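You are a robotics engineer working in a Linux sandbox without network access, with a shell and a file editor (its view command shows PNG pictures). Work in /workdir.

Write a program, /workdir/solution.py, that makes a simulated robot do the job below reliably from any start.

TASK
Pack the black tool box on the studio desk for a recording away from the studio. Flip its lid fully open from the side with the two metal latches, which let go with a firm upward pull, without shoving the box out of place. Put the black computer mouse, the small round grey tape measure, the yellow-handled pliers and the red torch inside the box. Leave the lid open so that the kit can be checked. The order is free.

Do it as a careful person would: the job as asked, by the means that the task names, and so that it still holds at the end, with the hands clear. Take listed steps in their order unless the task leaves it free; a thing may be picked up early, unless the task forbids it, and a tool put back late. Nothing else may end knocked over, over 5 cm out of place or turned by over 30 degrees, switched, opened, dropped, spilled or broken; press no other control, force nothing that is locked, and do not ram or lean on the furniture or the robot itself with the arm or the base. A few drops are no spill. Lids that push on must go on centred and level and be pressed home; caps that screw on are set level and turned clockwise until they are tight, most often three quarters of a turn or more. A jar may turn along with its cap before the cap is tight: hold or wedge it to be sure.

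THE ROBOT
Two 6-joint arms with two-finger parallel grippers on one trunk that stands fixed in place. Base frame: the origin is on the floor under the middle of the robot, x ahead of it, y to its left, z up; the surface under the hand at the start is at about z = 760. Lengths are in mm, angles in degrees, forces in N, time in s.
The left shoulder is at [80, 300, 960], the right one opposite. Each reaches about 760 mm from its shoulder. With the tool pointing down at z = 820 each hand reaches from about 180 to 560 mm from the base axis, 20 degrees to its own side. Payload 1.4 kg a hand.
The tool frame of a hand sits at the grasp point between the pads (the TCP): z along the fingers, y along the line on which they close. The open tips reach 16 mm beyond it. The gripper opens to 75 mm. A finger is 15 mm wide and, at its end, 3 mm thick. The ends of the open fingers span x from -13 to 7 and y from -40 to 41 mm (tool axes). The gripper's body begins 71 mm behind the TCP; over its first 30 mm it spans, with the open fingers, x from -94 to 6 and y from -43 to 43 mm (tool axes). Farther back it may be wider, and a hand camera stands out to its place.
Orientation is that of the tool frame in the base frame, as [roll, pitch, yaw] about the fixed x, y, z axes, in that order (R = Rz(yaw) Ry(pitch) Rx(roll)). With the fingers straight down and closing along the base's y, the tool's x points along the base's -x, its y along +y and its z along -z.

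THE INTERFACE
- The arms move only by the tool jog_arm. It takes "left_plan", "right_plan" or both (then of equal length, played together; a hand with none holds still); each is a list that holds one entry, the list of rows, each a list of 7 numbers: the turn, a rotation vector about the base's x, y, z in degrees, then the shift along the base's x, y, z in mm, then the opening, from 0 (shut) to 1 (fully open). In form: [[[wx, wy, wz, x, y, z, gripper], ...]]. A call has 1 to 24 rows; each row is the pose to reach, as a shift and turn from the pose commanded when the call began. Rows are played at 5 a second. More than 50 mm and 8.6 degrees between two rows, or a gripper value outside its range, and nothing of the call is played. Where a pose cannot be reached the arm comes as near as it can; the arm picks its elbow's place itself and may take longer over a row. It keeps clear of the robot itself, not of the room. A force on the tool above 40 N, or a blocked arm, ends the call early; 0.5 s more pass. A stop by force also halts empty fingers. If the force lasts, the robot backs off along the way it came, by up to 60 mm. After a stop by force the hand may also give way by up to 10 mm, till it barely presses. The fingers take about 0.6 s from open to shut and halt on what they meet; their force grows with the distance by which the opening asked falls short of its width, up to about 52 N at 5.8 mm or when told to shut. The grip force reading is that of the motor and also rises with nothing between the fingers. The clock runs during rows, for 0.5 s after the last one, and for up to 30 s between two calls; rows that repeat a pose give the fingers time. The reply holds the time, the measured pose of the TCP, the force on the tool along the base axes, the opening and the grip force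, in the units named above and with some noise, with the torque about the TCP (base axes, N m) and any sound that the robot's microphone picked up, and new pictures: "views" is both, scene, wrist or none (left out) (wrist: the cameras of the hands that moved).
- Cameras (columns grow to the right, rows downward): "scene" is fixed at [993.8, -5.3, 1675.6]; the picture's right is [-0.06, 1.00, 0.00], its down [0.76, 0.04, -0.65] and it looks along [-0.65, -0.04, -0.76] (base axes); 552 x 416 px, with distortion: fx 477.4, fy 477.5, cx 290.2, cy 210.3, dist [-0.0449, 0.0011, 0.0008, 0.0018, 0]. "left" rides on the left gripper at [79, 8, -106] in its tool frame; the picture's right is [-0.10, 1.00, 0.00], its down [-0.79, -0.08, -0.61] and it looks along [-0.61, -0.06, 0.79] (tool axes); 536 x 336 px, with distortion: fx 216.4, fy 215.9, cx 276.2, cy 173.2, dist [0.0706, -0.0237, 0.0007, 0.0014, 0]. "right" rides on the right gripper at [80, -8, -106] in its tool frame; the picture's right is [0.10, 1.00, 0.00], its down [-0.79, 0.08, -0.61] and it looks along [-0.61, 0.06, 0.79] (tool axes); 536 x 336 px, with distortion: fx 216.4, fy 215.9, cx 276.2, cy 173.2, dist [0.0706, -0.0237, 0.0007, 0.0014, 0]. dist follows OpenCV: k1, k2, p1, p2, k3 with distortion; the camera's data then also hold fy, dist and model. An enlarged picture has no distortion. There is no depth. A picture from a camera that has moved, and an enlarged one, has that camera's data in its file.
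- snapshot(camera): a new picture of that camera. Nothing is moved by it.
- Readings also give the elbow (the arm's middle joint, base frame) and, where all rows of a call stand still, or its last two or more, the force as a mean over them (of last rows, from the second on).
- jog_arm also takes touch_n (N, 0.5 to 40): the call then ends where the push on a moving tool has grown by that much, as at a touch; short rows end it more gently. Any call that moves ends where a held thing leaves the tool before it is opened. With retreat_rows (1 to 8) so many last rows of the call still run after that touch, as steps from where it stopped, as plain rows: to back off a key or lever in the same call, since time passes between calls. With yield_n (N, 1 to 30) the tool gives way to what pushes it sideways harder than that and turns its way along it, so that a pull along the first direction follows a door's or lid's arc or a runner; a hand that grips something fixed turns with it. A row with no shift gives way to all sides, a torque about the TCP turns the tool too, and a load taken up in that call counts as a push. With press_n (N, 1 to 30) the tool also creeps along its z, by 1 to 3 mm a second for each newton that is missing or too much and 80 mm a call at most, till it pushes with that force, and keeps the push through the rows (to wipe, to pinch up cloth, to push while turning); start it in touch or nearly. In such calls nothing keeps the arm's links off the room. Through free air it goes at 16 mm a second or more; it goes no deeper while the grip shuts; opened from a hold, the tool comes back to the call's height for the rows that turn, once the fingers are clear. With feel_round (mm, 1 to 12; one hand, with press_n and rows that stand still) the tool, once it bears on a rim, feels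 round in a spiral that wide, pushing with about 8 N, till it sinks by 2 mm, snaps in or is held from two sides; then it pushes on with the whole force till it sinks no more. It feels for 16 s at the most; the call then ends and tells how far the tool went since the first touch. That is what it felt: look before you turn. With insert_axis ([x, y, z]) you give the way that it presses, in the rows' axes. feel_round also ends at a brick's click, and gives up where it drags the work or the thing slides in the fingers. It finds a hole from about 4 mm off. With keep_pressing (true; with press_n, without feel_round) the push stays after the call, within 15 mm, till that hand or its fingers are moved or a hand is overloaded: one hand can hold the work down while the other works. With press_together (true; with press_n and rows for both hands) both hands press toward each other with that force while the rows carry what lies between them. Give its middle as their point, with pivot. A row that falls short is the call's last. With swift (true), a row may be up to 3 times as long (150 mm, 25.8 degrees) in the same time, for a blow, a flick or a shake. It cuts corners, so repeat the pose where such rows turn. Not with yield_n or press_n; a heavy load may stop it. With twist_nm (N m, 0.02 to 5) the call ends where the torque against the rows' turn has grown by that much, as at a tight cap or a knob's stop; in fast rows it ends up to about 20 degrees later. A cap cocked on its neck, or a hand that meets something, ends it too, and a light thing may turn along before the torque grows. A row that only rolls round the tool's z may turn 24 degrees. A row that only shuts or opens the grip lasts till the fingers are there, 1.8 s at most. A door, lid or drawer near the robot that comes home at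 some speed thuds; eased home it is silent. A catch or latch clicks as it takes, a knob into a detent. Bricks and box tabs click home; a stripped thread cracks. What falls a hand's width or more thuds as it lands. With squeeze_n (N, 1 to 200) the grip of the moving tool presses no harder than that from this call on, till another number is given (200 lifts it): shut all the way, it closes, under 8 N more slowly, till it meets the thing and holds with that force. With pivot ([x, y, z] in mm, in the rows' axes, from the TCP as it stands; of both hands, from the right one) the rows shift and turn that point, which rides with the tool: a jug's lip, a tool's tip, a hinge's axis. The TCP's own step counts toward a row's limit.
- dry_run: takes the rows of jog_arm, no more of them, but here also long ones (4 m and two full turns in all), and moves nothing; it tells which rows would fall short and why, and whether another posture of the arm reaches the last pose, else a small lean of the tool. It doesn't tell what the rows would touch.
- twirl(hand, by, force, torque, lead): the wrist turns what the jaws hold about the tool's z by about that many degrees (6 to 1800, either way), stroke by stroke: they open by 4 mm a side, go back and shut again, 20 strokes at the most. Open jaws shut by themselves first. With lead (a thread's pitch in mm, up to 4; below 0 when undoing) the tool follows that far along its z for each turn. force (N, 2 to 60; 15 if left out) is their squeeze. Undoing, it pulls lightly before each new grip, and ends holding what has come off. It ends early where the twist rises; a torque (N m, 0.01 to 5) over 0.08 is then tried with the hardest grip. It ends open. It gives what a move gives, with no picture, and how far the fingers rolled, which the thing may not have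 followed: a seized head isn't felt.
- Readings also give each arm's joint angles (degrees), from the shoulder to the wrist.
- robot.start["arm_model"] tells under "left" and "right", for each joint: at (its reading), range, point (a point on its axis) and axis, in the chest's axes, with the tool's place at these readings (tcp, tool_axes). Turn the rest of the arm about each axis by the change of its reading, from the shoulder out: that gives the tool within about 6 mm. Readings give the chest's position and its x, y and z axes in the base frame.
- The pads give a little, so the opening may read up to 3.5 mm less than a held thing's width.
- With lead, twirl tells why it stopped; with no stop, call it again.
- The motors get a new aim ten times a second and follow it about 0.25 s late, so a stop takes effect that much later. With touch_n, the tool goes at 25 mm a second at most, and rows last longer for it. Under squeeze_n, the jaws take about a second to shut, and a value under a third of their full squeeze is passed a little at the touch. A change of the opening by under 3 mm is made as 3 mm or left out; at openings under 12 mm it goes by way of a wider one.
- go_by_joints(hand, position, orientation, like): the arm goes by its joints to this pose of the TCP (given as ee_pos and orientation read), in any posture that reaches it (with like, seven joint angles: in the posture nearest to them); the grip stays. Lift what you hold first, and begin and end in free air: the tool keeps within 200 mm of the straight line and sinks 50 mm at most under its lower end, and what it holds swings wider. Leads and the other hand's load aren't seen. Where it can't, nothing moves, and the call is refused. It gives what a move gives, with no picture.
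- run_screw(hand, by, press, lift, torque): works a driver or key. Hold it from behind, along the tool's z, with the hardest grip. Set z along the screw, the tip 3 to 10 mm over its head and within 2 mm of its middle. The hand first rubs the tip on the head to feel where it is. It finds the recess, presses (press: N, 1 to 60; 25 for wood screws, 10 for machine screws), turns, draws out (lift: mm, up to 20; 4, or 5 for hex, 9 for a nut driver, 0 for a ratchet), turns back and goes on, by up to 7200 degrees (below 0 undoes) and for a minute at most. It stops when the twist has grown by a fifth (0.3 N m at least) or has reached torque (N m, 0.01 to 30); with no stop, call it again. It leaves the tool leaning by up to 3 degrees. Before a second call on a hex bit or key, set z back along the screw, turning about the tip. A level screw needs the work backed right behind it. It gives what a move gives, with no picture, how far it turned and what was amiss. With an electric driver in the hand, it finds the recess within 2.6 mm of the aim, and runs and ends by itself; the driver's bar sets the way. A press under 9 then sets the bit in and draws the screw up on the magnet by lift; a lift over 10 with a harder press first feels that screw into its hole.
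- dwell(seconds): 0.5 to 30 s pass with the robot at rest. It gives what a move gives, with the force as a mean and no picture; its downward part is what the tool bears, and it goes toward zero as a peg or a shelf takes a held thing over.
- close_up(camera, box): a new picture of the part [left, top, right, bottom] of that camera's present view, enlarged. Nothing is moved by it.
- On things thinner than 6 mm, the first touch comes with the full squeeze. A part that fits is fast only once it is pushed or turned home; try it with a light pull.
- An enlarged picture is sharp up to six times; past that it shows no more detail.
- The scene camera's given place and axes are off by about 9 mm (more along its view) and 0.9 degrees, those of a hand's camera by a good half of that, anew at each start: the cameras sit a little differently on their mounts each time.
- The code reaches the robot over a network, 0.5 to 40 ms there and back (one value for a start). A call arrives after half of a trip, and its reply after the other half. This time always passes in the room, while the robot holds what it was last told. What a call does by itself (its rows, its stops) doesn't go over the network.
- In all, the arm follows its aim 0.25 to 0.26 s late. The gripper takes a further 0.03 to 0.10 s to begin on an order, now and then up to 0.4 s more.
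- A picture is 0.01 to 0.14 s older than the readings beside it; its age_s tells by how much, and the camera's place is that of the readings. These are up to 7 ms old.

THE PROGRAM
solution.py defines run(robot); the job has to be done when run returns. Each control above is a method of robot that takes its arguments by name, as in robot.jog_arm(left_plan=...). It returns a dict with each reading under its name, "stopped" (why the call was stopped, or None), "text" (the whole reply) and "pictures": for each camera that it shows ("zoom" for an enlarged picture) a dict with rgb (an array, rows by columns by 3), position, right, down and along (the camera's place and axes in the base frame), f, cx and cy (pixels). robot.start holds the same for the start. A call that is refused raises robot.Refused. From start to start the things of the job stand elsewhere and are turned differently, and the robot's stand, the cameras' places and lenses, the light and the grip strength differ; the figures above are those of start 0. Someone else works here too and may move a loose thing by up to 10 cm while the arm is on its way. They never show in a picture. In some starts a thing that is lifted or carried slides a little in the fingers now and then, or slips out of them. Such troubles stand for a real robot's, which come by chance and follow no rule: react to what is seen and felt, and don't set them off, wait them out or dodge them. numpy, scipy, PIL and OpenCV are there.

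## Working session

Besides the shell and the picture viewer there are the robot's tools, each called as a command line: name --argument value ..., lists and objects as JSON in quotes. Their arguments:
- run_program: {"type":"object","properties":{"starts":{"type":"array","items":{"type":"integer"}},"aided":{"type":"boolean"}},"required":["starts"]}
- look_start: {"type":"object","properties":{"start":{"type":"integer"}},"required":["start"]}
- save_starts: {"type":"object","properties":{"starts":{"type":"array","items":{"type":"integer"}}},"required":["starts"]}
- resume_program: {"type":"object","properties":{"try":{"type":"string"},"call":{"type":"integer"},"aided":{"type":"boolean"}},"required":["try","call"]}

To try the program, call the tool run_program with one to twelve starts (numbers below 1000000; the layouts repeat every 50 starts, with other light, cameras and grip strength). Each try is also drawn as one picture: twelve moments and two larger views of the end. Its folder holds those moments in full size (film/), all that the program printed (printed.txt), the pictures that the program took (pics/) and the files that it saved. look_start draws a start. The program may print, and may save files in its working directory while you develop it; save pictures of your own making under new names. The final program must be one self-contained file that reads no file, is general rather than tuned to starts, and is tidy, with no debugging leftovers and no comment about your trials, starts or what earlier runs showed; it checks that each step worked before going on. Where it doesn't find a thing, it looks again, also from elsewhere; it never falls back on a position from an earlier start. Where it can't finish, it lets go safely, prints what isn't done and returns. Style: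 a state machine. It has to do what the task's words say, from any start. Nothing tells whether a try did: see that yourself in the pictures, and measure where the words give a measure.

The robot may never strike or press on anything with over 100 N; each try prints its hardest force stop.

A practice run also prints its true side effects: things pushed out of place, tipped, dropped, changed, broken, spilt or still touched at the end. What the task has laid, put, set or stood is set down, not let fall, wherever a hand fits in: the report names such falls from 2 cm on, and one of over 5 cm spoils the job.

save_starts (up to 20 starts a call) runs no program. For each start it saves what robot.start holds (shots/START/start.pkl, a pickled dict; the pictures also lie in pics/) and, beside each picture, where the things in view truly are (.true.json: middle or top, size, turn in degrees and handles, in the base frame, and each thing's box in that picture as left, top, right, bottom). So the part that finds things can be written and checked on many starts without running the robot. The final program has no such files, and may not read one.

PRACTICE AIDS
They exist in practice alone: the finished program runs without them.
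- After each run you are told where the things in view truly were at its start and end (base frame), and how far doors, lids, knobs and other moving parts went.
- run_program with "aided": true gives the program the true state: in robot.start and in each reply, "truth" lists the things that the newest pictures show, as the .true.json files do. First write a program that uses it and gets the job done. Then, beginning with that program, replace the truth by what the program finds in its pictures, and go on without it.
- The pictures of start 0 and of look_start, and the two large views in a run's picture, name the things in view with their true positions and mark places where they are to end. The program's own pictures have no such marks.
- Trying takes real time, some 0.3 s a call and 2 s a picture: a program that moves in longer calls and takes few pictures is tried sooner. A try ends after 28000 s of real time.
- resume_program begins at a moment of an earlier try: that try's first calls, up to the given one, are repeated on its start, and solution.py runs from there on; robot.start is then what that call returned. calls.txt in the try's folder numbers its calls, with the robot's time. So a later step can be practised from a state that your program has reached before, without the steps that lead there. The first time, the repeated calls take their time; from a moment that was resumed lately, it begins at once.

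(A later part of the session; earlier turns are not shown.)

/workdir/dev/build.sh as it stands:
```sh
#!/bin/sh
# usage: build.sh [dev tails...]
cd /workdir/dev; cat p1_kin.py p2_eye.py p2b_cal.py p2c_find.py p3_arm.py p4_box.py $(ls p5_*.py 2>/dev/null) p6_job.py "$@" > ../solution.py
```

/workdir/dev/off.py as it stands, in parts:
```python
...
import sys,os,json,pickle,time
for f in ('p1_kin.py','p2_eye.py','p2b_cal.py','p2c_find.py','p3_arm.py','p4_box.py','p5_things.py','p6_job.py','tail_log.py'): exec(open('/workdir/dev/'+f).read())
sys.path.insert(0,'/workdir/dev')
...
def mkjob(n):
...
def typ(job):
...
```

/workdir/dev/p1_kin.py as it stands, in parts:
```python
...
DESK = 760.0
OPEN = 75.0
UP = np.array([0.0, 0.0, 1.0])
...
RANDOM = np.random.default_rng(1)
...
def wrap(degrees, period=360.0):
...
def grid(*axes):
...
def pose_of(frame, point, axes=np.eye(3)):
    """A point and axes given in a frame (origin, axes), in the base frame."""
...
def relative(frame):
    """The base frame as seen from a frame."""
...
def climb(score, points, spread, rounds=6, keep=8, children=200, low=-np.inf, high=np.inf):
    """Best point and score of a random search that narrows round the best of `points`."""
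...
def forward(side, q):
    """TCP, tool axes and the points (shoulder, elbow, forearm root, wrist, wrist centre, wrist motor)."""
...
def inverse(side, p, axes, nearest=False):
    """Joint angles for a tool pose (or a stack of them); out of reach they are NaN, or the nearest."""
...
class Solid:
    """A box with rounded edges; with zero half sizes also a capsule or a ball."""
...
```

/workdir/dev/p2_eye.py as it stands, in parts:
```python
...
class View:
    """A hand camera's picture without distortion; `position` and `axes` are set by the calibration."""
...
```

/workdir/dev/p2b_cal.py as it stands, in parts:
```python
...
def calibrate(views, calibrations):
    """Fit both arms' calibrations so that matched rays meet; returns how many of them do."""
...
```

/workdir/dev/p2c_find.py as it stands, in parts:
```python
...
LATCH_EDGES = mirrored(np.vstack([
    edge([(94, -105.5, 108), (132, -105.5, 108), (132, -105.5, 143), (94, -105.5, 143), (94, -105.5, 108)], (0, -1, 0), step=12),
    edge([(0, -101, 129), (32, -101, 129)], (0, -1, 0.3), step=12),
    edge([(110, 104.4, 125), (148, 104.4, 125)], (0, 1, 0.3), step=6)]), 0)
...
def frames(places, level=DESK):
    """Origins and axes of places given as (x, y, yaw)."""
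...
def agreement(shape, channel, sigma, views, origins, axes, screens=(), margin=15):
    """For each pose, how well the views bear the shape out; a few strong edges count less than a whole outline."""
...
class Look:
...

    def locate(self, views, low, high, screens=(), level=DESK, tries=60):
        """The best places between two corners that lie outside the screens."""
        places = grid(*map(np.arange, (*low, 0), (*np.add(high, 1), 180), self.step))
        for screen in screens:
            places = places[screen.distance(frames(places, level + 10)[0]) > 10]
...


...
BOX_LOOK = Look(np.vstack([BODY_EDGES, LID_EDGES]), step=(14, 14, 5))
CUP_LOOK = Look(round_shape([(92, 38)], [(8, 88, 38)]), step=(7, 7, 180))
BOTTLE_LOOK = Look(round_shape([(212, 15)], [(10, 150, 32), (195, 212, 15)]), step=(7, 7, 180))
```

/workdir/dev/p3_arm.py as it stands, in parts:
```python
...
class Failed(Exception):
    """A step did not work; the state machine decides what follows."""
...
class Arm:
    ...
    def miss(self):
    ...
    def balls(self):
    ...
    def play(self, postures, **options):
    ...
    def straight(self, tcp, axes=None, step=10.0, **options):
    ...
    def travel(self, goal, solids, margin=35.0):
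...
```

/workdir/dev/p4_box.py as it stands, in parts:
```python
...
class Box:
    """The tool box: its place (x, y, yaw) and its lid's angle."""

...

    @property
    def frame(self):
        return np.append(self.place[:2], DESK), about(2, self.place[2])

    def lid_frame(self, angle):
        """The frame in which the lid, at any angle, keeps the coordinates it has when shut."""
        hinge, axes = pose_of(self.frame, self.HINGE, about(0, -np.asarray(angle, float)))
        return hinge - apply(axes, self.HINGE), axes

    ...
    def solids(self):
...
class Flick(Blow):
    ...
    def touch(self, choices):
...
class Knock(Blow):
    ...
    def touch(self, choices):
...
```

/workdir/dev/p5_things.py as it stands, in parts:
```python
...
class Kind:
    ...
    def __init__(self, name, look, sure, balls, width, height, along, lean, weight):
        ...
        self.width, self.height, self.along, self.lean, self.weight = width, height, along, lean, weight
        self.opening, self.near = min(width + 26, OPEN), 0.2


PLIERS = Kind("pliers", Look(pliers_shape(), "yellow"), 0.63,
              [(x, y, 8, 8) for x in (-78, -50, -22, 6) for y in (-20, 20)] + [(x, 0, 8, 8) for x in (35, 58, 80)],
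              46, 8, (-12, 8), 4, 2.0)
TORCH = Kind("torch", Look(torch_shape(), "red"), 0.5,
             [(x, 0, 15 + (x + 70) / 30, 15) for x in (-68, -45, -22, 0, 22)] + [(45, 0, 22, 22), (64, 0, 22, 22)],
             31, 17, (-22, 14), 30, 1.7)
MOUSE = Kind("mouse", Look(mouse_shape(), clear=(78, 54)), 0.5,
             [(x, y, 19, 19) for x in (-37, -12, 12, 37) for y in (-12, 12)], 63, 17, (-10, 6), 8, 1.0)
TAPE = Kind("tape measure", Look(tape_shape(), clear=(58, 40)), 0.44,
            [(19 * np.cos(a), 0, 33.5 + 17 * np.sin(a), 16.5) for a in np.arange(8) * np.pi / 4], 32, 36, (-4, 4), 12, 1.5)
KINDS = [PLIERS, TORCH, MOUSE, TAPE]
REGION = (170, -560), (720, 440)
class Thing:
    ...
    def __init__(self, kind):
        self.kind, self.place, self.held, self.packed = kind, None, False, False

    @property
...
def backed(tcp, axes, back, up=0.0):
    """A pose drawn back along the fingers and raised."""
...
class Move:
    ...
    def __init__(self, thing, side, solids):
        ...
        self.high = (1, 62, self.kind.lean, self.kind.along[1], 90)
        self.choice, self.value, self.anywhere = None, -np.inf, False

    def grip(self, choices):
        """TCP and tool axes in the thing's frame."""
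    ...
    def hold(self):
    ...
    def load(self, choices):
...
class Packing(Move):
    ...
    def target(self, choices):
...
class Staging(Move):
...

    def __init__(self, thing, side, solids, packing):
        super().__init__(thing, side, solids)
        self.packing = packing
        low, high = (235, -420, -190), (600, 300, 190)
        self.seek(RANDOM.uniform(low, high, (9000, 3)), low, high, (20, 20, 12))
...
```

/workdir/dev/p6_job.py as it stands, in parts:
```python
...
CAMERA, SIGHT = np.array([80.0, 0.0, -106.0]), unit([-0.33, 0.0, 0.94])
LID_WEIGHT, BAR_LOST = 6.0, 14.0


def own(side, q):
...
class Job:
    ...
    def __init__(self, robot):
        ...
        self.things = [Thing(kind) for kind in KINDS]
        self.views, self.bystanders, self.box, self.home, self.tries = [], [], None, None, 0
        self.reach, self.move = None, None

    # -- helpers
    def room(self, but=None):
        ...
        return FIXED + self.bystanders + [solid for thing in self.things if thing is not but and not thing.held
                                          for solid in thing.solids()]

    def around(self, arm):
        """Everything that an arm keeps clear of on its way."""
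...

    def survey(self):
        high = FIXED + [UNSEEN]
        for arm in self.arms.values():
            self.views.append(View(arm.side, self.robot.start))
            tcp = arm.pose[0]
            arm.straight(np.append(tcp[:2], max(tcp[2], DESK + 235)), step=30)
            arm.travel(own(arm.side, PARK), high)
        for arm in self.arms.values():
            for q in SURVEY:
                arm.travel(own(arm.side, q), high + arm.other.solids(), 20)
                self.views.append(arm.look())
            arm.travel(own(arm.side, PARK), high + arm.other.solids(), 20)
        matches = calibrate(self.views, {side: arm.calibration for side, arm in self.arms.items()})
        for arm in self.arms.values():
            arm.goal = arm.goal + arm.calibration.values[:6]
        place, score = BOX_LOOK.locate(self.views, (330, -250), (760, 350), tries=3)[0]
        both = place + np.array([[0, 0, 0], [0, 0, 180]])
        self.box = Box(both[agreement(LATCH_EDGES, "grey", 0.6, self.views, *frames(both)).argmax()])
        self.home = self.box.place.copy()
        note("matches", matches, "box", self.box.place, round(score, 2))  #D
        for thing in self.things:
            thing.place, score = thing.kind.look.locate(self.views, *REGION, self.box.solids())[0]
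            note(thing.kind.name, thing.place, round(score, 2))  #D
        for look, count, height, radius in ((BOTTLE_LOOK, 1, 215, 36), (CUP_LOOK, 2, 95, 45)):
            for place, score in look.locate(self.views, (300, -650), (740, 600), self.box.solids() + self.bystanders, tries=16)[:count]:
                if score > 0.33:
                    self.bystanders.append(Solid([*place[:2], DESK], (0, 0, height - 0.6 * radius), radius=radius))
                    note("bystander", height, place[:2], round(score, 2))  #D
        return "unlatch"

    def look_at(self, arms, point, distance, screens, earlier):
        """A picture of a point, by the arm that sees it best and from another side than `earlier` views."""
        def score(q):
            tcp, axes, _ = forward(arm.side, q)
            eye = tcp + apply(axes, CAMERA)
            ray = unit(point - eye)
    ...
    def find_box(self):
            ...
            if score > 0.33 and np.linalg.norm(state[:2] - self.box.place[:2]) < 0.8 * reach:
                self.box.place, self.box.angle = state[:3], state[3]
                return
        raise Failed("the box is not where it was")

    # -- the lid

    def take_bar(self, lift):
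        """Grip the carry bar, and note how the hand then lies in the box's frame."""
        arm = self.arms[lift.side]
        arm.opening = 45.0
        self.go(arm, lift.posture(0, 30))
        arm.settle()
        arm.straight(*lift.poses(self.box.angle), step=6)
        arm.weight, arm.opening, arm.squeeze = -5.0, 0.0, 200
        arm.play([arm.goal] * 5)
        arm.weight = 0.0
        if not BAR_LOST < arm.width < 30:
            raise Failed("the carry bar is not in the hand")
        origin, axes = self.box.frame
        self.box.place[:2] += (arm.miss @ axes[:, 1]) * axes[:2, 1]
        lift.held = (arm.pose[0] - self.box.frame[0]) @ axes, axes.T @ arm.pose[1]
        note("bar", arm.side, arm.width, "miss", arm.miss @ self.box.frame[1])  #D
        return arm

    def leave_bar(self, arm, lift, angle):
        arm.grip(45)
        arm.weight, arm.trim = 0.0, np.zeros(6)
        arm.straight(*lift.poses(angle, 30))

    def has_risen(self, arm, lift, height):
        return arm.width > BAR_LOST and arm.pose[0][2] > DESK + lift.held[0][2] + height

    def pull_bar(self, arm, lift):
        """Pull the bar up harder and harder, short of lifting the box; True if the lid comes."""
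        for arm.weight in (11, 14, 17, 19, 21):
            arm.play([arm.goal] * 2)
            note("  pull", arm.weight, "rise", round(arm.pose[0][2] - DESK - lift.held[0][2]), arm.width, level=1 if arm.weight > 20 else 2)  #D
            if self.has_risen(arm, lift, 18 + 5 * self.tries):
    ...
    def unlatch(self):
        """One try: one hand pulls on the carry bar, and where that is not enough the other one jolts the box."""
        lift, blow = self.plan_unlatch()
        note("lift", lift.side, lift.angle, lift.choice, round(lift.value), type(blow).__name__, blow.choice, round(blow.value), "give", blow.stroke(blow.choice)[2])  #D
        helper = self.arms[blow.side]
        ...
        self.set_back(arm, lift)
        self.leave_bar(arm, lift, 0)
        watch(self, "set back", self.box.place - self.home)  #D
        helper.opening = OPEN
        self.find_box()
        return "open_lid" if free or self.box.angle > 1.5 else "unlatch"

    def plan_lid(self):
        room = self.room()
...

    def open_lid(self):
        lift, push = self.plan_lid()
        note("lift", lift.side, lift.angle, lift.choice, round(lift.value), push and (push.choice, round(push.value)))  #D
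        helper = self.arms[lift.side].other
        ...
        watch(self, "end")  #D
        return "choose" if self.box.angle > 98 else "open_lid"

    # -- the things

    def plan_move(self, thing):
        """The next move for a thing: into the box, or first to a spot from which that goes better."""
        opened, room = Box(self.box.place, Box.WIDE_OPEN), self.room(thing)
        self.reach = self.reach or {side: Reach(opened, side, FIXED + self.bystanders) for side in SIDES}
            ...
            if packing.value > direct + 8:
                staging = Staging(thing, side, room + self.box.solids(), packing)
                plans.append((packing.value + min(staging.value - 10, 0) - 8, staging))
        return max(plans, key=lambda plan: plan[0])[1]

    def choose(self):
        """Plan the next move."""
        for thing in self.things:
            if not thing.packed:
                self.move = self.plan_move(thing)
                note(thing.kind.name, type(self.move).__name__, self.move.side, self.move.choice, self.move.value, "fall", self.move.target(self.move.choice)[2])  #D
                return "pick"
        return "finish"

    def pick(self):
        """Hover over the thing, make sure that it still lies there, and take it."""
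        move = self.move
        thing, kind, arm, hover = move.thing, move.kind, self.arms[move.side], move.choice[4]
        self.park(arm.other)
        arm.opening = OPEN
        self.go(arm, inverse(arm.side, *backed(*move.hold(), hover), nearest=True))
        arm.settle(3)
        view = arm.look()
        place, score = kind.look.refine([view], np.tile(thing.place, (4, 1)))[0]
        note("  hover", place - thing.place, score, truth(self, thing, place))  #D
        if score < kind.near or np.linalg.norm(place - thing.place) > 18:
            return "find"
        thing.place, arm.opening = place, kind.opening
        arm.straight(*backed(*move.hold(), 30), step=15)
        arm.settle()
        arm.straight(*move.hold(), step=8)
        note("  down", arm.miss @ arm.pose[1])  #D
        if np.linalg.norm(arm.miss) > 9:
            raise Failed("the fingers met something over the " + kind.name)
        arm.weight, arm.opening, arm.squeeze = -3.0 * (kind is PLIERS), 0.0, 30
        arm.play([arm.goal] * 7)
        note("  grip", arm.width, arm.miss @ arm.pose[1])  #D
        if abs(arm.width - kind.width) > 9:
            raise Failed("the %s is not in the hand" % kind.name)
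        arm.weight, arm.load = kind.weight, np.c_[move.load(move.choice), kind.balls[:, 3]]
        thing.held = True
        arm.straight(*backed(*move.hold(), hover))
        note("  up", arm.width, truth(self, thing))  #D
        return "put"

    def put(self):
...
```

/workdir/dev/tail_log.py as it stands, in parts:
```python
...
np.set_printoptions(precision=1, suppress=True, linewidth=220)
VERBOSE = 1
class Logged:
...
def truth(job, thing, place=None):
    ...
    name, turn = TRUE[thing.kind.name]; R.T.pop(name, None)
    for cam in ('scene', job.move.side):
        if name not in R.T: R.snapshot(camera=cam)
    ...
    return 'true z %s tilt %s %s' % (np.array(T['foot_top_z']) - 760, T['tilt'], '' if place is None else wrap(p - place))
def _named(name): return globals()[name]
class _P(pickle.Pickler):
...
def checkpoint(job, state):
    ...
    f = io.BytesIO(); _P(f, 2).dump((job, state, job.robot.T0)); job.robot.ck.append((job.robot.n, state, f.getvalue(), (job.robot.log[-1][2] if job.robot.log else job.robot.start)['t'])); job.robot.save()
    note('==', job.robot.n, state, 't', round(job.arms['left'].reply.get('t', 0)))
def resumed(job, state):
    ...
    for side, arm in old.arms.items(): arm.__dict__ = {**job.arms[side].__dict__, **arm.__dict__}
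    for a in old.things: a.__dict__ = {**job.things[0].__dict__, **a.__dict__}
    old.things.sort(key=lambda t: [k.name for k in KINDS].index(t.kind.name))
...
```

View /workdir/start0/pics/000_scene.png

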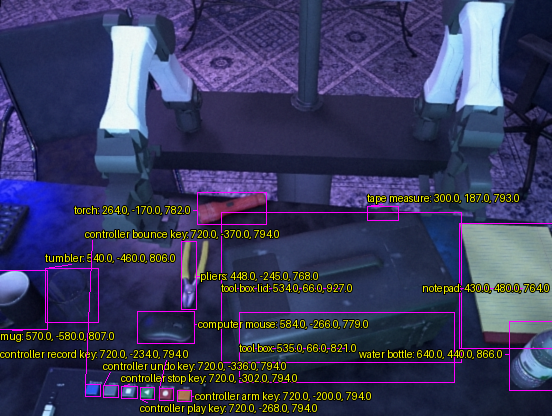

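```bash
cd /workdir/dev && cp p6_job.py p6_old.bak && python3 - <<'E'
import re
s=open('p6_job.py').read()

# ---- constants and init
s=s.replace('''LID_WEIGHT, BAR_LOST = 6.0, 14.0
''','''LID_WEIGHT, BAR_LOST = 6.0, 14.0
LID_TRIES, THING_TRIES, PATIENCE = 10, 7, 30
''')
s=s.replace('''        self.views, self.bystanders, self.box, self.home, self.tries = [], [], None, None, 0
        self.reach, self.move = None, None
''','''        self.views, self.bystanders, self.box, self.home, self.reach = [], [], None, None, None
        self.thing, self.move = None, None
        self.latched, self.tries, self.failures = True, 0, 0
''')
s=s.replace('''for solid in thing.solids()]

    def around''','''for solid in thing.solids()]

    def around''')

# ---- survey
a=s.index('    def survey(self):'); b=s.index('    def look_at(')
s=s[:a]+'''    def survey(self):
        """Take pictures all round, calibrate the arms by them, and find the box, the things and what stands near."""
        high, first = FIXED + [UNSEEN], not self.views
        for arm in self.arms.values() if first else ():
            self.views.append(View(arm.side, self.robot.start))
            tcp = arm.pose[0]
            arm.straight(np.append(tcp[:2], max(tcp[2], DESK + 235)), step=30)
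            arm.travel(own(arm.side, PARK), high)
        for arm in self.arms.values():
            for q in SURVEY if first else SURVEY[RANDOM.permutation(len(SURVEY))[:5]] + RANDOM.uniform(-9, 9, (5, 6)) * (1, 0, 0, 0, 1, 1):
                arm.travel(own(arm.side, q), high + arm.other.solids(), 20)
                self.views.append(arm.look())
            arm.travel(own(arm.side, PARK), high + arm.other.solids(), 20)
        matches = calibrate(self.views, {side: arm.calibration for side, arm in self.arms.items()})
        for arm in self.arms.values():
            arm.goal = arm.q
        place, score = BOX_LOOK.locate(self.views, (330, -250), (760, 350), tries=3)[0]
        note("matches", matches, "box", place, round(score, 2))  #D
        if matches < 150 or score < 0.45:
            raise Failed("the box is not clearly seen")
        both = place + np.array([[0, 0, 0], [0, 0, 180]])
        self.box = Box(both[agreement(LATCH_EDGES, "grey", 0.6, self.views, *frames(both)).argmax()])
        self.home = self.box.place.copy()
        for thing in self.things:
            thing.place, score = thing.kind.look.locate(self.views, *REGION, self.box.solids())[0]
            thing.seen = score > thing.kind.sure + 0.12
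            note(thing.kind.name, thing.place, round(score, 2), offset(self, thing))  #D
        for look, count, height, radius in ((BOTTLE_LOOK, 1, 215, 36), (CUP_LOOK, 2, 95, 45)):
            for place, score in look.locate(self.views, (300, -650), (740, 600), self.box.solids() + self.bystanders, tries=16)[:count]:
                if score > 0.33:
                    self.bystanders.append(Solid([*place[:2], DESK], (0, 0, height - 0.6 * radius), radius=radius))
                    note("bystander", height, place[:2], round(score, 2), level=2)  #D
        return "choose"

'''+s[b:]

s=s.replace('''                self.box.place, self.box.angle = state[:3], state[3]
                return
        raise Failed("the box is not where it was")
''','''                self.box.place, self.box.angle = state[:3], state[3]
                self.home = self.home if self.tries else self.box.place.copy()
                return
        raise Failed("the box is not where it was")

    def spot(self, thing, centre, reach, in_box):
        """Look at an area from two sides, then more closely at its likeliest spot; True if the thing is there."""
        level, aim, views = DESK + in_box * Box.FLOOR, centre, []
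        screens = self.box.solids() + self.bystanders
        for _ in range(4):
            views.append(self.look_at(self.arms.values(), np.append(aim, level + 20), 280, self.box.solids(), views))
            if len(views) > 1:
                found = [(*kind.look.locate(views, centre - reach, centre + reach, screens, level, 20,
                                            lambda places: self.box.contains(places) == in_box)[0], kind) for kind in thing.forms]
                place, score, kind = max(found, key=lambda find: find[1] - find[2].sure)
                note("  spot", len(views), in_box, kind.name, place - thing.place, score, truth(self, thing, place))  #D
                if score > kind.sure:
                    thing.kind, thing.place, thing.packed, thing.seen = kind, place, in_box, True
                    return True
                if score < kind.near:
                    break
                aim = place[:2]
        return False

    def find(self):
        """Look for a thing round its last place, then in the box and all over the desk."""
        thing = self.thing
        areas = [(thing.place[:2], 150, False)]
        if self.box.is_open:
            areas.insert(1 - self.box.contains(thing.place), (self.box.place[:2], 200, True))
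        wide = grid((310, 580), (-400, -60, 280))
        areas += [(centre, 180, False) for centre in sorted(wide, key=lambda centre: np.linalg.norm(centre - thing.place[:2]))]
        if not any(self.spot(thing, *area) for area in areas):
            thing.tries += 3
            print("The %s is not to be seen." % thing.kind.name)
        return "choose"
''')

s=s.replace('''        self.find_box()
        return "open_lid" if free or self.box.angle > 1.5 else "unlatch"
''','''        self.find_box()
        self.latched = not free and self.box.angle < 1.5
        return "choose"
''')
s=s.replace('''        lift, blow = self.plan_unlatch()
        note(''','''        lift, blow = self.plan_unlatch()
        note(''')
s=s.replace('''            self.leave_bar(arm, lift, 0)
            return "unlatch"
''','''            self.leave_bar(arm, lift, 0)
            self.latched = True
            raise Failed("the lid does not come up")
''')
s=s.replace('''        return "choose" if self.box.angle > 98 else "open_lid"
''','''        if not self.box.is_open:
            raise Failed("the lid did not stay open")
        return "choose"
''')
s=s.replace('''    def open_lid(self):
''','''    def open_lid(self):
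        """Raise the lid by its bar; where that hand cannot take it all the way, the other one pushes it over."""
''')

a=s.index('    def choose(self):')
s=s[:a]+'''    def choose(self):
        """Pick the next step. A thing that is better taken while the lid is shut is moved aside first."""
        left = [thing for thing in self.things if not thing.packed and thing.tries < THING_TRIES]
        if not self.box.is_open:
            left = [thing for thing in left if not thing.waits]
            if not left:
                return "finish" if self.latched and self.tries >= LID_TRIES else "unlatch" if self.latched else "open_lid"
        if not left:
            return "finish"
        thing = self.thing = min(left, key=lambda thing: thing.tries)
        if not thing.seen:
            return "find"
        self.move, value = self.plan_move(thing)
        note(thing.kind.name, type(self.move).__name__, self.move.side, self.move.choice, value, "fall", self.move.choice is not None and self.move.target(self.move.choice)[2])  #D
        if not self.box.is_open and isinstance(self.move, Packing):
            thing.waits = True
        elif value > -8 - 12 * thing.tries:
            return "pick"
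        else:
            thing.tries += 1
        return "choose"

    def pick(self):
        """Hover over the thing, make sure that it still lies there, and take it."""
        move, thing = self.move, self.thing
        kind, arm, hover = move.kind, self.arms[move.side], move.choice[4]
        self.park(arm.other)
        arm.opening = OPEN
        self.go(arm, inverse(arm.side, *backed(*move.hold(), hover), nearest=True))
        arm.settle(3)
        views = [arm.look()]
        place, score = kind.look.adjust(views, thing.place)
        rival = kind.look.locate(views, thing.place[:2] - 110, thing.place[:2] + 110, self.box.solids(), tries=12)[0]
        note("  hover", place - thing.place, score, "rival", rival[0] - place, rival[1], truth(self, thing, place))  #D
        thing.seen, thing.tries = False, thing.tries + 1
        if score < kind.near or rival[1] > score + 0.08:
            return "find"
        thing.place, arm.opening = place, kind.opening
        arm.straight(*backed(*move.hold(), 30), step=15)
        arm.settle()
        if not arm.straight(*move.hold(), step=8) or np.linalg.norm(arm.miss) > 9:
            raise Failed("the fingers met something over the " + kind.name)
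        note("  down", arm.miss @ arm.pose[1], level=2)  #D
        arm.weight, arm.opening, arm.squeeze = -3.0 * (kind is PLIERS), 0.0, 30
        arm.play([arm.goal] * 7)
        note("  grip", arm.width, arm.miss @ arm.pose[1])  #D
        if not kind.fits(arm.width):
            raise Failed("the %s is not in the hand" % kind.name)
        arm.weight, arm.load, thing.held = kind.weight, np.c_[move.load(move.choice), kind.balls[:, 3]], True
        self.carry(arm, backed(*move.hold(), hover), 10)
        note("  up", arm.width, truth(self, thing), level=2)  #D
        return "put"

    def carry(self, arm, pose, step, slack=15.0):
        """A straight move with the thing in the hand; where it is held up, the hand goes back."""
        start = forward(arm.side, arm.goal)[:2]
        done = arm.straight(*pose, step=step)
        if not self.thing.kind.fits(arm.width):
            raise Failed("the %s has slipped" % self.thing.kind.name)
        if not done or np.linalg.norm(arm.miss) > slack:
            note("  held up", arm.miss, truth(self, self.thing))  #D
            arm.straight(*start)
            raise Failed("the %s met something" % self.thing.kind.name)

    def let_go(self, arm):
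        """Open the fingers a little, and note where that leaves the thing."""
        thing = self.thing
        origin, axes = pose_of(arm.pose, *relative(self.move.grip(self.move.choice)))
        thing.place, thing.held = np.append(origin[:2], np.degrees(np.arctan2(axes[1, 0], axes[0, 0]))), False
        arm.weight, arm.load, arm.opening = 0.0, np.zeros((0, 4)), min(arm.width + 13, OPEN)
        arm.play([arm.goal] * 4)

    def set_down(self, arm, way):
        """Carry the thing to the last pose of a way, go down it to the first, let go and come back."""
        self.go(arm, inverse(arm.side, *way[-1], nearest=True))
        note("  over", arm.width, truth(self, self.thing))  #D
        for pose in way[:0:-1]:
            self.carry(arm, pose, 12, 15 if pose is not way[1] else 30)
            arm.settle(2.5 if np.linalg.norm(arm.miss) < 8 else np.inf)
        self.carry(arm, backed(*way[0], 0, -3), 6, 45)
        note("  set", arm.width, arm.miss, truth(self, self.thing))  #D
        self.let_go(arm)
        arm.straight(*way[1], step=8)
        arm.straight(*way[-1], step=20)
        note("  left", truth(self, self.thing, self.thing.place))  #D

    def put(self):
        """Set the thing down in the box, or on its spot on the desk."""
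        move = self.move
        self.set_down(self.arms[move.side], [backed(*move.target(move.choice)[:2], *step) for step in move.WAY_OUT])
        self.thing.tries -= 1
        self.thing.packed, self.thing.waits = isinstance(move, Packing), True
        return "check"

    def check(self):
        """See that the thing lies where it was put. What was let go deep in the box is there unless it shows outside."""
        thing = self.thing
        self.arms[self.move.side].opening = OPEN
        if not self.spot(thing, thing.place[:2], 70, thing.packed) and thing.packed:
            self.spot(thing, self.box.place[:2], 200, True) or self.spot(thing, self.box.place[:2], 330, False)
        return "choose"

    # -- failures and the end

    def lower(self, arm):
        """With no way left to a better spot, lower what the hand holds till it stands, and let go."""
        for _ in range(30):
            if not arm.straight(forward(arm.side, arm.goal)[0] - 15 * UP) or arm.miss[2] > 12:
                break
        self.let_go(arm)

    def empty(self, arm):
        """Take a held thing back to where it lay, and draw the fingers off whatever they touch."""
        if len(arm.load):
            arm.play([arm.goal] * 3)
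            if not self.thing.kind.fits(arm.width):
                note("  slipped at", arm.pose[0], arm.width, truth(self, self.thing, self.thing.place))  #D
                self.let_go(arm)
            elif self.failures > PATIENCE:
                self.lower(arm)
            else:
                self.set_down(arm, [backed(*self.move.hold(), back) for back in (0, 22, self.move.choice[4])])
        if arm.opening < OPEN:
            arm.weight, arm.trim = 0.0, np.zeros(6)
            arm.grip(arm.width + 13)
            arm.straight(*backed(*arm.pose, 35))
            arm.opening = OPEN

    def recover(self):
        """After a failed step: empty the hands, and see how the box stands."""
        for arm in self.arms.values():
            self.empty(arm)
        if self.failures > PATIENCE:
            return "finish"
        if not self.box:
            return "survey"
        self.find_box()
        return "choose"

    def finish(self):
        """Take a last look at the lid, and get the hands clear."""
        if self.box and self.failures <= PATIENCE:
            was_open = self.box.is_open
            self.find_box()
            if was_open and not self.box.is_open:
                raise Failed("the lid has fallen")
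        for arm in self.arms.values() if self.box else ():
            self.park(arm)
        return "done"

    def report(self):
        undone = ["the %s is not in the box" % thing.kind.name for thing in self.things if not thing.packed]
        undone += [] if self.box and self.box.is_open else ["the lid is not open"]
        print("Not done: %s." % "; ".join(undone) if undone else "The kit is in the box and the lid is open.")


def run(robot):
    job, state = Job(robot), "survey"
    job, state = resumed(job, state)  #D
    while state != "done" and job.failures < PATIENCE + 4:
        checkpoint(job, state)  #D
        try:
            state = getattr(job, state)()
        except (Failed, robot.Refused) as problem:
            print("%s: %s" % (state, problem))
            job.failures, state = job.failures + 1, "recover"
            if job.failures > DEV_PATIENCE: break  #D
    checkpoint(job, state)  #D
    job.report()
'''
s=s.replace('''        return max(plans, key=lambda plan: plan[0])[1]

    def choose''','''        return max(plans, key=lambda plan: plan[0])[::-1]

    def choose''')
open('p6_job.py','w').write(s)

s=open('p5_things.py').read()
s=s.replace('''        self.opening, self.near = min(width + 26, OPEN), 0.2
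''','''        self.opening, self.near = min(width + 26, OPEN), 0.2

    def fits(self, width):
        return abs(width - self.width) < 12
''')
s=s.replace('"yellow"), 0.63,','"yellow"), 0.52,').replace('"red"), 0.5,','"red"), 0.42,').replace('clear=(78, 54)), 0.5,','clear=(78, 54)), 0.38,').replace('clear=(58, 40)), 0.44,','clear=(58, 40)), 0.34,')
s=s.replace('''[(19 * np.cos(a), 0, 33.5 + 17 * np.sin(a), 16.5) for a in np.arange(8) * np.pi / 4], 32, 36''','''[(x, y, z, 6) for x in (-29, 29) for y in (-10, 10) for z in (6, 61)] + [(x, 0, z, 16) for x in (-17, 17) for z in (17, 50)],
            32, 36''')
s=s.replace('''        self.kind, self.place, self.held, self.packed = kind, None, False, False
''','''        self.kind, self.forms, self.place, self.tries = kind, [kind], None, 0
        self.seen = self.waits = self.held = self.packed = False
''')
open('p5_things.py','w').write(s)

s=open('p4_box.py').read()
s=s.replace('''    def lid_frame(self, angle):''','''    @property
    def is_open(self):
        return self.angle > 98

    def contains(self, places):
        return (abs((places[..., :2] - self.place[:2]) @ self.frame[1][:2, :2]) < self.INSIDE).all(-1)

    def lid_frame(self, angle):''',1)
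open('p4_box.py','w').write(s)

s=open('p2c_find.py').read()
s=s.replace('''    def locate(self, views, low, high, screens=(), level=DESK, tries=60):
        """The best places between two corners that lie outside the screens."""
        places = grid(*map(np.arange, (*low, 0), (*np.add(high, 1), 180), self.step))
''','''    def adjust(self, views, place):
        """The best place very near a known one, and its score."""
        bounds = place - (14, 14, 4), place + (14, 14, 4)
        for sigma, spread in ((1.2, (7, 7, 2)), (0.6, (2, 2, 1))):
            place = climb(lambda x: self.score(views, x, sigma, tidy=0), place[None], spread, 5, 6, 100, *bounds)[0]
        return place, self.score(views, place[None], 0.6)[0]

    def locate(self, views, low, high, screens=(), level=DESK, tries=60, allowed=None):
        """The best places between two corners that lie outside the screens."""
        places = grid(*map(np.arange, (*low, 0), (*np.add(high, 1), 180), self.step))
        places = places[allowed(places)] if allowed else places
''')
open('p2c_find.py','w').write(s)

s=open('tail_log.py').read()
s=s.replace("VERBOSE = 1","VERBOSE = 1; DEV_PATIENCE = 8")
s=s.replace("for cam in ('scene', job.move.side):","for cam in ('scene', job.move.side if job.move else 'right'):")
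s=s.replace("def _named(name)","""def offset(job, thing):
    name, turn = TRUE[thing.kind.name]; T = job.robot.T.get(name)
    return wrap(np.array([*T['centre'][:2], T['yaw'] + turn]) - thing.place) if T else ''
def _named(name)""")
s=s.replace("    note('==', job.robot.n, state, 't', round(job.arms['left'].reply.get('t', 0)))","    note('==', job.robot.n, state, 't', round(job.arms['left'].reply.get('t', 0)), level=2 if state in ('choose', 'put', 'check', 'pick') else 1)")
s=s.replace("    for a in old.things: a.__dict__ = {**job.things[0].__dict__, **a.__dict__}","    for a in old.things: a.__dict__ = {**job.things[0].__dict__, 'seen': True, 'forms': [t for t in job.things if t.kind.name == a.kind.name][0].forms, **a.__dict__}")
open('tail_log.py','w').write(s)
E
cat > t45.py <<'E'
# offline: whole choose logic with the truth, routes included
from off import *
from t42 import margin
import off
off.VERBOSE=0
def sim(n):
    job=mkjob(n); o='%2d %s '%(n,typ(job)); t0=time.time()
    for t in job.things: t.seen=True
    for _ in range(60):
        st=job.choose()
        if st=='choose': continue
        if st=='finish': break
        if st=='unlatch':
            l,b=job.plan_unlatch(); l2,p=job.plan_lid(); o+='[%s %d %d lid%d] '%(type(b).__name__[0],l.value,b.value,l2.value); job.box.angle=105; continue
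        th,p=job.thing,job.move; m=margin(p); arm=job.arms[p.side]; r=''
        try:
            job.park(arm.other); arm.opening=OPEN; job.go(arm,inverse(arm.side,*backed(*p.hold(),p.choice[4]),nearest=True))
            arm.opening=th.kind.width; arm.play([arm.goal]); arm.load=np.c_[p.load(p.choice),th.kind.balls[:,3]]; th.held=True
            job.go(arm,inverse(arm.side,*backed(*p.target(p.choice)[:2],*p.WAY_OUT[-1]),nearest=True))
        except Failed as e: r='NOPATH'
        arm.load=np.zeros((0,4)); th.held=False; arm.opening=OPEN
        tcp,ax,fall=p.target(p.choice); g=p.grip(p.choice); O=ax@g[1].T; org=tcp-O@g[0]
        th.place=np.array([*org[:2],np.degrees(np.arctan2(O[1,0],O[0,0]))]); th.packed=isinstance(p,Packing); th.waits=True
        o+='%s%s:%s%d m%d%s%s '%(th.kind.name[:2],"'"*th.tries,p.side[0],p.value,m,(' f%d s%d'%(fall,np.degrees(np.arccos(min(O[2,2],1)))) if th.packed else '>'),r)+'| '
        try: job.park(arm)
        except Failed: o+='NOPARK '; arm.play([own(arm.side,PARK)])
    print(o,''.join('MISSING '+t.kind.name for t in job.things if not t.packed),'%.0fs'%(time.time()-t0),flush=True)
if __name__=='__main__':
    for n in map(int,sys.argv[1:]): sim(n)
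E
export OMP_NUM_THREADS=1 OPENBLAS_NUM_THREADS=1
(python3 t45.py $(seq 0 2 49) > /tmp/a0.txt 2>&1 &) ; (python3 t45.py $(seq 1 2 49) > /tmp/a1.txt 2>&1 &) ; sleep 240; cat /tmp/a0.txt /tmp/a1.txt
```

```text
 0 A [F 2 8 lid13] pl:r20 m17 f6 s16 | to:l22 m18 f0 s4 | mo:r12 m16 f20 s17 | ta:l21 m18 f4 s8 |   47s
 2 A [F 15 -17 lid14] pl:r21 m18 f7 s17 | to:r20 m17 f7 s26 | mo:r12 m13 f19 s19 | ta:l18 m16 f2 s5 |   45s
 4 A ta':l-21 m0> | [F 14 -8 lid15] pl:r23 m19 f0 s0 | to:r23 m19 f0 s30 | mo:r18 m17 f6 s14 | ta':l22 m18 f1 s3 |   97s
 6 A [F 10 -3 lid15] pl:r21 m19 f6 s17 | to:l18 m16 f1 s9 | mo:r16 m17 f16 s15 | ta:l9 m6 f0 s5 |   49s
 1 A [F 11 9 lid9] pl:r21 m18 f0 s1 | to:r21 m18 f1 s9 | mo:r16 m18 f13 s20 | ta:l20 m18 f11 s32 |   47s
 3 B to:l19 m18> | ta:l17 m18> | [K 17 8 lid16] pl:r14 m12 f11 s29 | to:l21 m17 f0 s5 | mo:r18 m18> | mo:l19 m19 f0 s0 | ta:l19 m18 f1 s9 |   88s
 5 B ta:l17 m18> | [K 17 7 lid15] pl:r20 m18 f10 s23 | to:l19 m18 f0 s4 | mo:r16 m18> | mo:l20 m18 f0 s2 | ta:l19 m17 f0 s0 |   83s
```

```bash
cd /workdir/dev && sleep 570; cat /tmp/a0.txt /tmp/a1.txt | sort -n | tail -n +8
```

```text
 7 B [K 17 8 lid14] ta:r-3 m11 f33 s3 | pl':r-11 m4 f33 s29 | to':l-13 m4 f34 s38 | mo'':r15 m18> | mo'':l-13 m5 f33 s61 |   114s
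 8 A [F 14 3 lid13] pl:r22 m20 f0 s1 | to:r22 m18 f2 s12 | mo:r15 m18 f10 s13 | ta:l20 m17 f2 s7 |   52s
 9 A [F 13 -3 lid13] pl:r18 m17 f12 s27 | to:l20 m16 f0 s2 | mo:r12 m14 f16 s26 | ta:l20 m18 f2 s4 |   43s
10 B mo'':r18 m18> | [K 16 8 lid13] ta':l-14 m4 f33 s15 | to'':l-31 m4 f42 s52 | mo'':l-25 m3 f37 s75 | pl'''':r-44 m-2 f36 s43 |   149s
11 A [F 15 -5 lid15] pl:r22 m17 f2 s7 | to:r22 m17 f0 s12 | mo:r21 m17 f6 s13 | ta:l20 m17 f3 s11 |   51s
12 A [F 9 3 lid13] pl:r21 m18 f1 s2 | to:r21 m17 f1 s27 | mo:r18 m17 f14 s25 | ta:l19 m18 f12 s53 |   46s
13 B [K 17 8 lid14] pl:r-6 m6 f27 s33 | to:r1 m6 f16 s28 | mo:r0 m12 f29 s51 | ta:r2 m12 f31 s20 |   59s
14 A [F 11 6 lid6] pl:r20 m18 f2 s6 | to:l21 m17 f4 s22 | mo:r15 m19 f16 s17 | ta:l21 m17 f0 s1 |   46s
15 B ta:l17 m18> | [K 17 8 lid15] pl:r19 m17 f7 s16 | to:r16 m16 f13 s21 | mo:r6 m12 f26 s32 | ta:r14 m12 f8 s20 |   60s
16 A [F 11 -1 lid13] pl:r22 m18 f0 s1 | to:r22 m18 f0 s5 | mo:r19 m18 f12 s27 | ta:r22 m17 f0 s3 |   53s
17 A [F 12 8 lid10] pl:r17 m18 f16 s39 | to:l21 m18 f0 s14 | mo:l13 m18 f11 s30 | ta:l16 m18 f1 s5 |   53s
18 A [F 14 -2 lid14] pl:r21 m18 f4 s13 | to:r22 m20 f5 s26 | mo:r14 m13 f11 s8 | ta:l20 m18 f0 s0 |   63s
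19 B ta:l13 m11> | [K 17 8 lid15] pl:r22 m18 f1 s5 | to:r16 m12 f5 s13 | mo:r11 m12 f15 s4 | ta:r14 m11 f10 s13 |   74s
20 B ta:l12 m16> | [K 17 8 lid14] ta:r1 m11 f32 s15 | pl'':r-30 m0 f36 s42 | to'':l17 m18> | to'':r-16 m3 f33 s52 |  MISSING mouse 150s
```

```bash
sleep 575
```

```text
(no output)
```

```bash
sleep 575; cat /tmp/a0.txt /tmp/a1.txt | sort -n | tail -n +22
```

```text
21 B pl'':r19 m25> | [K 16 8 lid12] ta:r-7 m4 f28 s51 | pl'':r19 m25> | pl'':r-26 m4 f42 s37 | to'':l18 m17> | to'':r-25 m0 f33 s18 | mo''':r-30 m2 f41 s18 |   176s
22 C [F 16 12 lid15] pl:r22 m18 f0 s0 | to:l20 m18 f2 s42 | mo:r15 m17 f14 s3 | ta:l23 m18 f0 s6 |   50s
23 B ta:l16 m18> | [K 17 8 lid15] pl:r10 m9 f13 s29 | to:r8 m10 f16 s55 | mo:r2 m6 f17 s24 | ta:r13 m12 f13 s48 |   76s
24 B ta:l19 m18> | [K 17 8 lid14] mo:r-7 m8 f33 s58 | ta:r1 m12 f33 s31 | to'':r-22 m2 f34 s67 | pl''':r-33 m0 f34 s42 |   155s
25 A [F 14 2 lid14] to:r22 m17 f0 s24 | mo:r13 m17 f23 s38 | ta:l23 m18 f1 s7 |  MISSING pliers 89s
26 A [F -1 -2 lid15] pl:r20 m18 f9 s22 | to:r16 m13 f3 s61 | mo:r14 m17 f20 s21 | ta:l22 m18 f0 s0 |   64s
27 A [F 13 -4 lid12] pl:r20 m17 f7 s18 | to:l21 m18 f0 s27 | mo:r9 m18 f30 s30 | ta:l22 m18 f0 s3 |   55s
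28 B ta:l19 m18> | [K 15 8 lid11] to:r-3 m8 f30 s37 | mo:r-7 m4 f29 s26 | ta:r2 m12 f29 s49 | pl''':r-41 m6 f52 s49 |   94s
29 A [F 13 9 lid12] pl:r20 m18 f5 s13 | to:l21 m18 f0 s27 | mo:r9 m17 f27 s25 | ta:l19 m18 f11 s57 |   56s
30 C ta:l17 m18> | [F 16 11 lid16] pl:r22 m18 f0 s2 | to:r21 m15 f3 s28 | mo:r15 m17 f14 s3 | ta:r23 m18 f1 s9 |   74s
31 A [F 14 0 lid14] pl:r20 m19 f9 s22 | to:l20 m17 f1 s13 | mo:r10 m18 f25 s16 | ta:l22 m18 f1 s9 |   58s
32 B ta:l18 m18> | [K 17 8 lid15] to:r-7 m8 f31 s43 | mo:r0 m12 f33 s45 | ta:r3 m16 f33 s9 | pl':r17 m18> | pl':l-10 m4 f33 s29 |   117s
33 B pl:r19 m18> | ta:l-1 m3> | [K 17 8 lid16] pl:l17 m16 f0 s0 | to:l18 m17 f0 s11 | mo:r14 m14> | mo:l12 m14 f14 s2 | ta:l19 m17 f0 s2 |   98s
34 B pl:r15 m14> | mo:r12 m12> | ta:r9 m9> | [K 17 8 lid16] pl:l8 m9 f10 s8 | to:l10 m11 f13 s14 | mo:l3 m12 f23 s20 | ta:l10 m12 f15 s10 |   101s
35 A [F 0 0 lid9] pl:r15 m16 f16 s41 | to:l20 m18 f0 s7 | mo:r8 m12 f18 s32 | ta:l14 m15 f5 s14 |   46s
36 A [F 3 7 lid10] pl:r20 m19 f2 s6 | to:l17 m18 f10 s16 | mo:r15 m18 f15 s35 | ta:l21 m18 f0 s0 |   55s
37 B pl:r18 m18> | mo:r10 m13> | [K 15 8 lid16] pl:l21 m17 f0 s0 | to:l20 m18 f0 s35 | mo:l14 m17 f15 s3 | ta:l15 m17 f0 s1 |   71s
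38 B ta:l13 m18> | [K 17 8 lid15] pl:r8 m7 f8 s22 | to:r7 m9 f15 s46 | mo:r3 m12 f31 s27 | ta:l9 m12 f13 s14 |   95s
39 B [K 16 8 lid13] ta:r-4 m5 f23 s7 | mo':r-17 m4 f35 s64 | to'':r-19 m5 f36 s40 | pl''':r19 m21> | pl''':r-36 m-2 f33 s35 |   158s
40 A [F 15 1 lid14] pl:r23 m17 f0 s0 | to:r22 m18 f3 s42 | mo:r16 m16 f13 s30 | ta:r17 m18 f9 s67 |   57s
41 B pl:r9 m9> | mo:r15 m17> | [K 17 8 lid16] pl:l15 m11 f0 s0 | to:l20 m18 f0 s32 | mo:l14 m17 f15 s1 | ta:l15 m17 f2 s9 |   65s
42 B [K 17 8 lid15] pl:r15 m13 f13 s33 | to:r11 m12 f14 s13 | mo:r5 m12 f26 s47 | ta:r8 m9 f5 s10 |   53s
43 A [F 16 -5 lid15] pl:r23 m18 f0 s1 | to:r23 m19 f0 s24 | mo:r19 m18 f13 s21 | ta'':l-35 m-5> | ta'':l19 m18 f5 s12 |   114s
44 C [F 17 10 lid15] pl:r24 m18 f0 s2 | to:r22 m18 f2 s39 | mo:r15 m17 f17 s14 | ta':l-14 m0> | ta':r24 m18 f1 s8 |   88s
45 A [F 15 1 lid14] pl:r22 m19 f0 s0 | to:l23 m18 f0 s26 | mo:r16 m18 f16 s10 | ta:l2 m7> | ta:l18 m11 f1 s6 |   111s
46 B mo:r17 m18> | ta:l10 m9> | [K 17 8 lid16] pl:l15 m17 f0 s0 | to:l14 m13 f0 s8 | mo:l12 m16 f15 s2 | ta:l16 m15 f0 s5 |   85s
47 A [F 11 1 lid14] pl:r22 m18 f1 s3 | to:r22 m18 f4 s46 | mo:r14 m13 f17 s26 | ta:l22 m18 f0 s3 |   58s
48 B [K 17 8 lid14] pl:r22 m20 f0 s0 | to:r17 m18 f11 s30 | mo:r12 m18 f18 s13 | ta:r11 m9 f0 s0 |   51s
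```

```bash
cd /workdir/dev && python3 - <<'E'
s=open('p6_job.py').read()
s=s.replace('''    def plan_move(self, thing):
        """The next move for a thing: into the box, or first to a spot from which that goes better."""
''','''    def plan_move(self, thing):
        """The next move for a thing and its worth: into the box, or first to a spot from which that goes better."""
''')
s=s.replace('''                staging = Staging(thing, side, room + self.box.solids(), packing)
                plans.append((packing.value + min(staging.value - 10, 0) - 8, staging))
        return max(plans, key=lambda plan: plan[0])[::-1]
''','''                staging = Staging(thing, side, room + opened.solids(), packing)
                plans.append((packing.value + min(staging.value - 10, 0) - 8, staging))
                if not self.box.is_open and staging.value < 10:
                    staging = Staging(thing, side, room + self.box.solids(), packing, early=True)
                    plans.append((packing.value + min(staging.value - 10, 0) - 11, staging))
        return max(plans, key=lambda plan: plan[0])[::-1]
''')
s=s.replace("if not self.box.is_open and isinstance(self.move, Packing):","if not self.box.is_open and not self.move.early:")
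open('p6_job.py','w').write(s)
s=open('p5_things.py').read()
s=s.replace('''    def __init__(self, thing, side, solids, packing):
        super().__init__(thing, side, solids)
        self.packing = packing
''','''    def __init__(self, thing, side, solids, packing, early=False):
        super().__init__(thing, side, solids)
        self.packing, self.early = packing, early
''')
s=s.replace("self.choice, self.value, self.anywhere = None, -np.inf, False","self.choice, self.value, self.anywhere, self.early = None, -np.inf, False, False")
open('p5_things.py','w').write(s)
E
./build.sh tail_log.py; python3 -c "import ast;ast.parse(open('/workdir/solution.py').read())"; cat /tmp/a1.txt | tail -1
```

```text
47 A [F 11 1 lid14] pl:r22 m18 f1 s3 | to:r22 m18 f4 s46 | mo:r14 m13 f17 s26 | ta:l22 m18 f0 s3 |   58s
```

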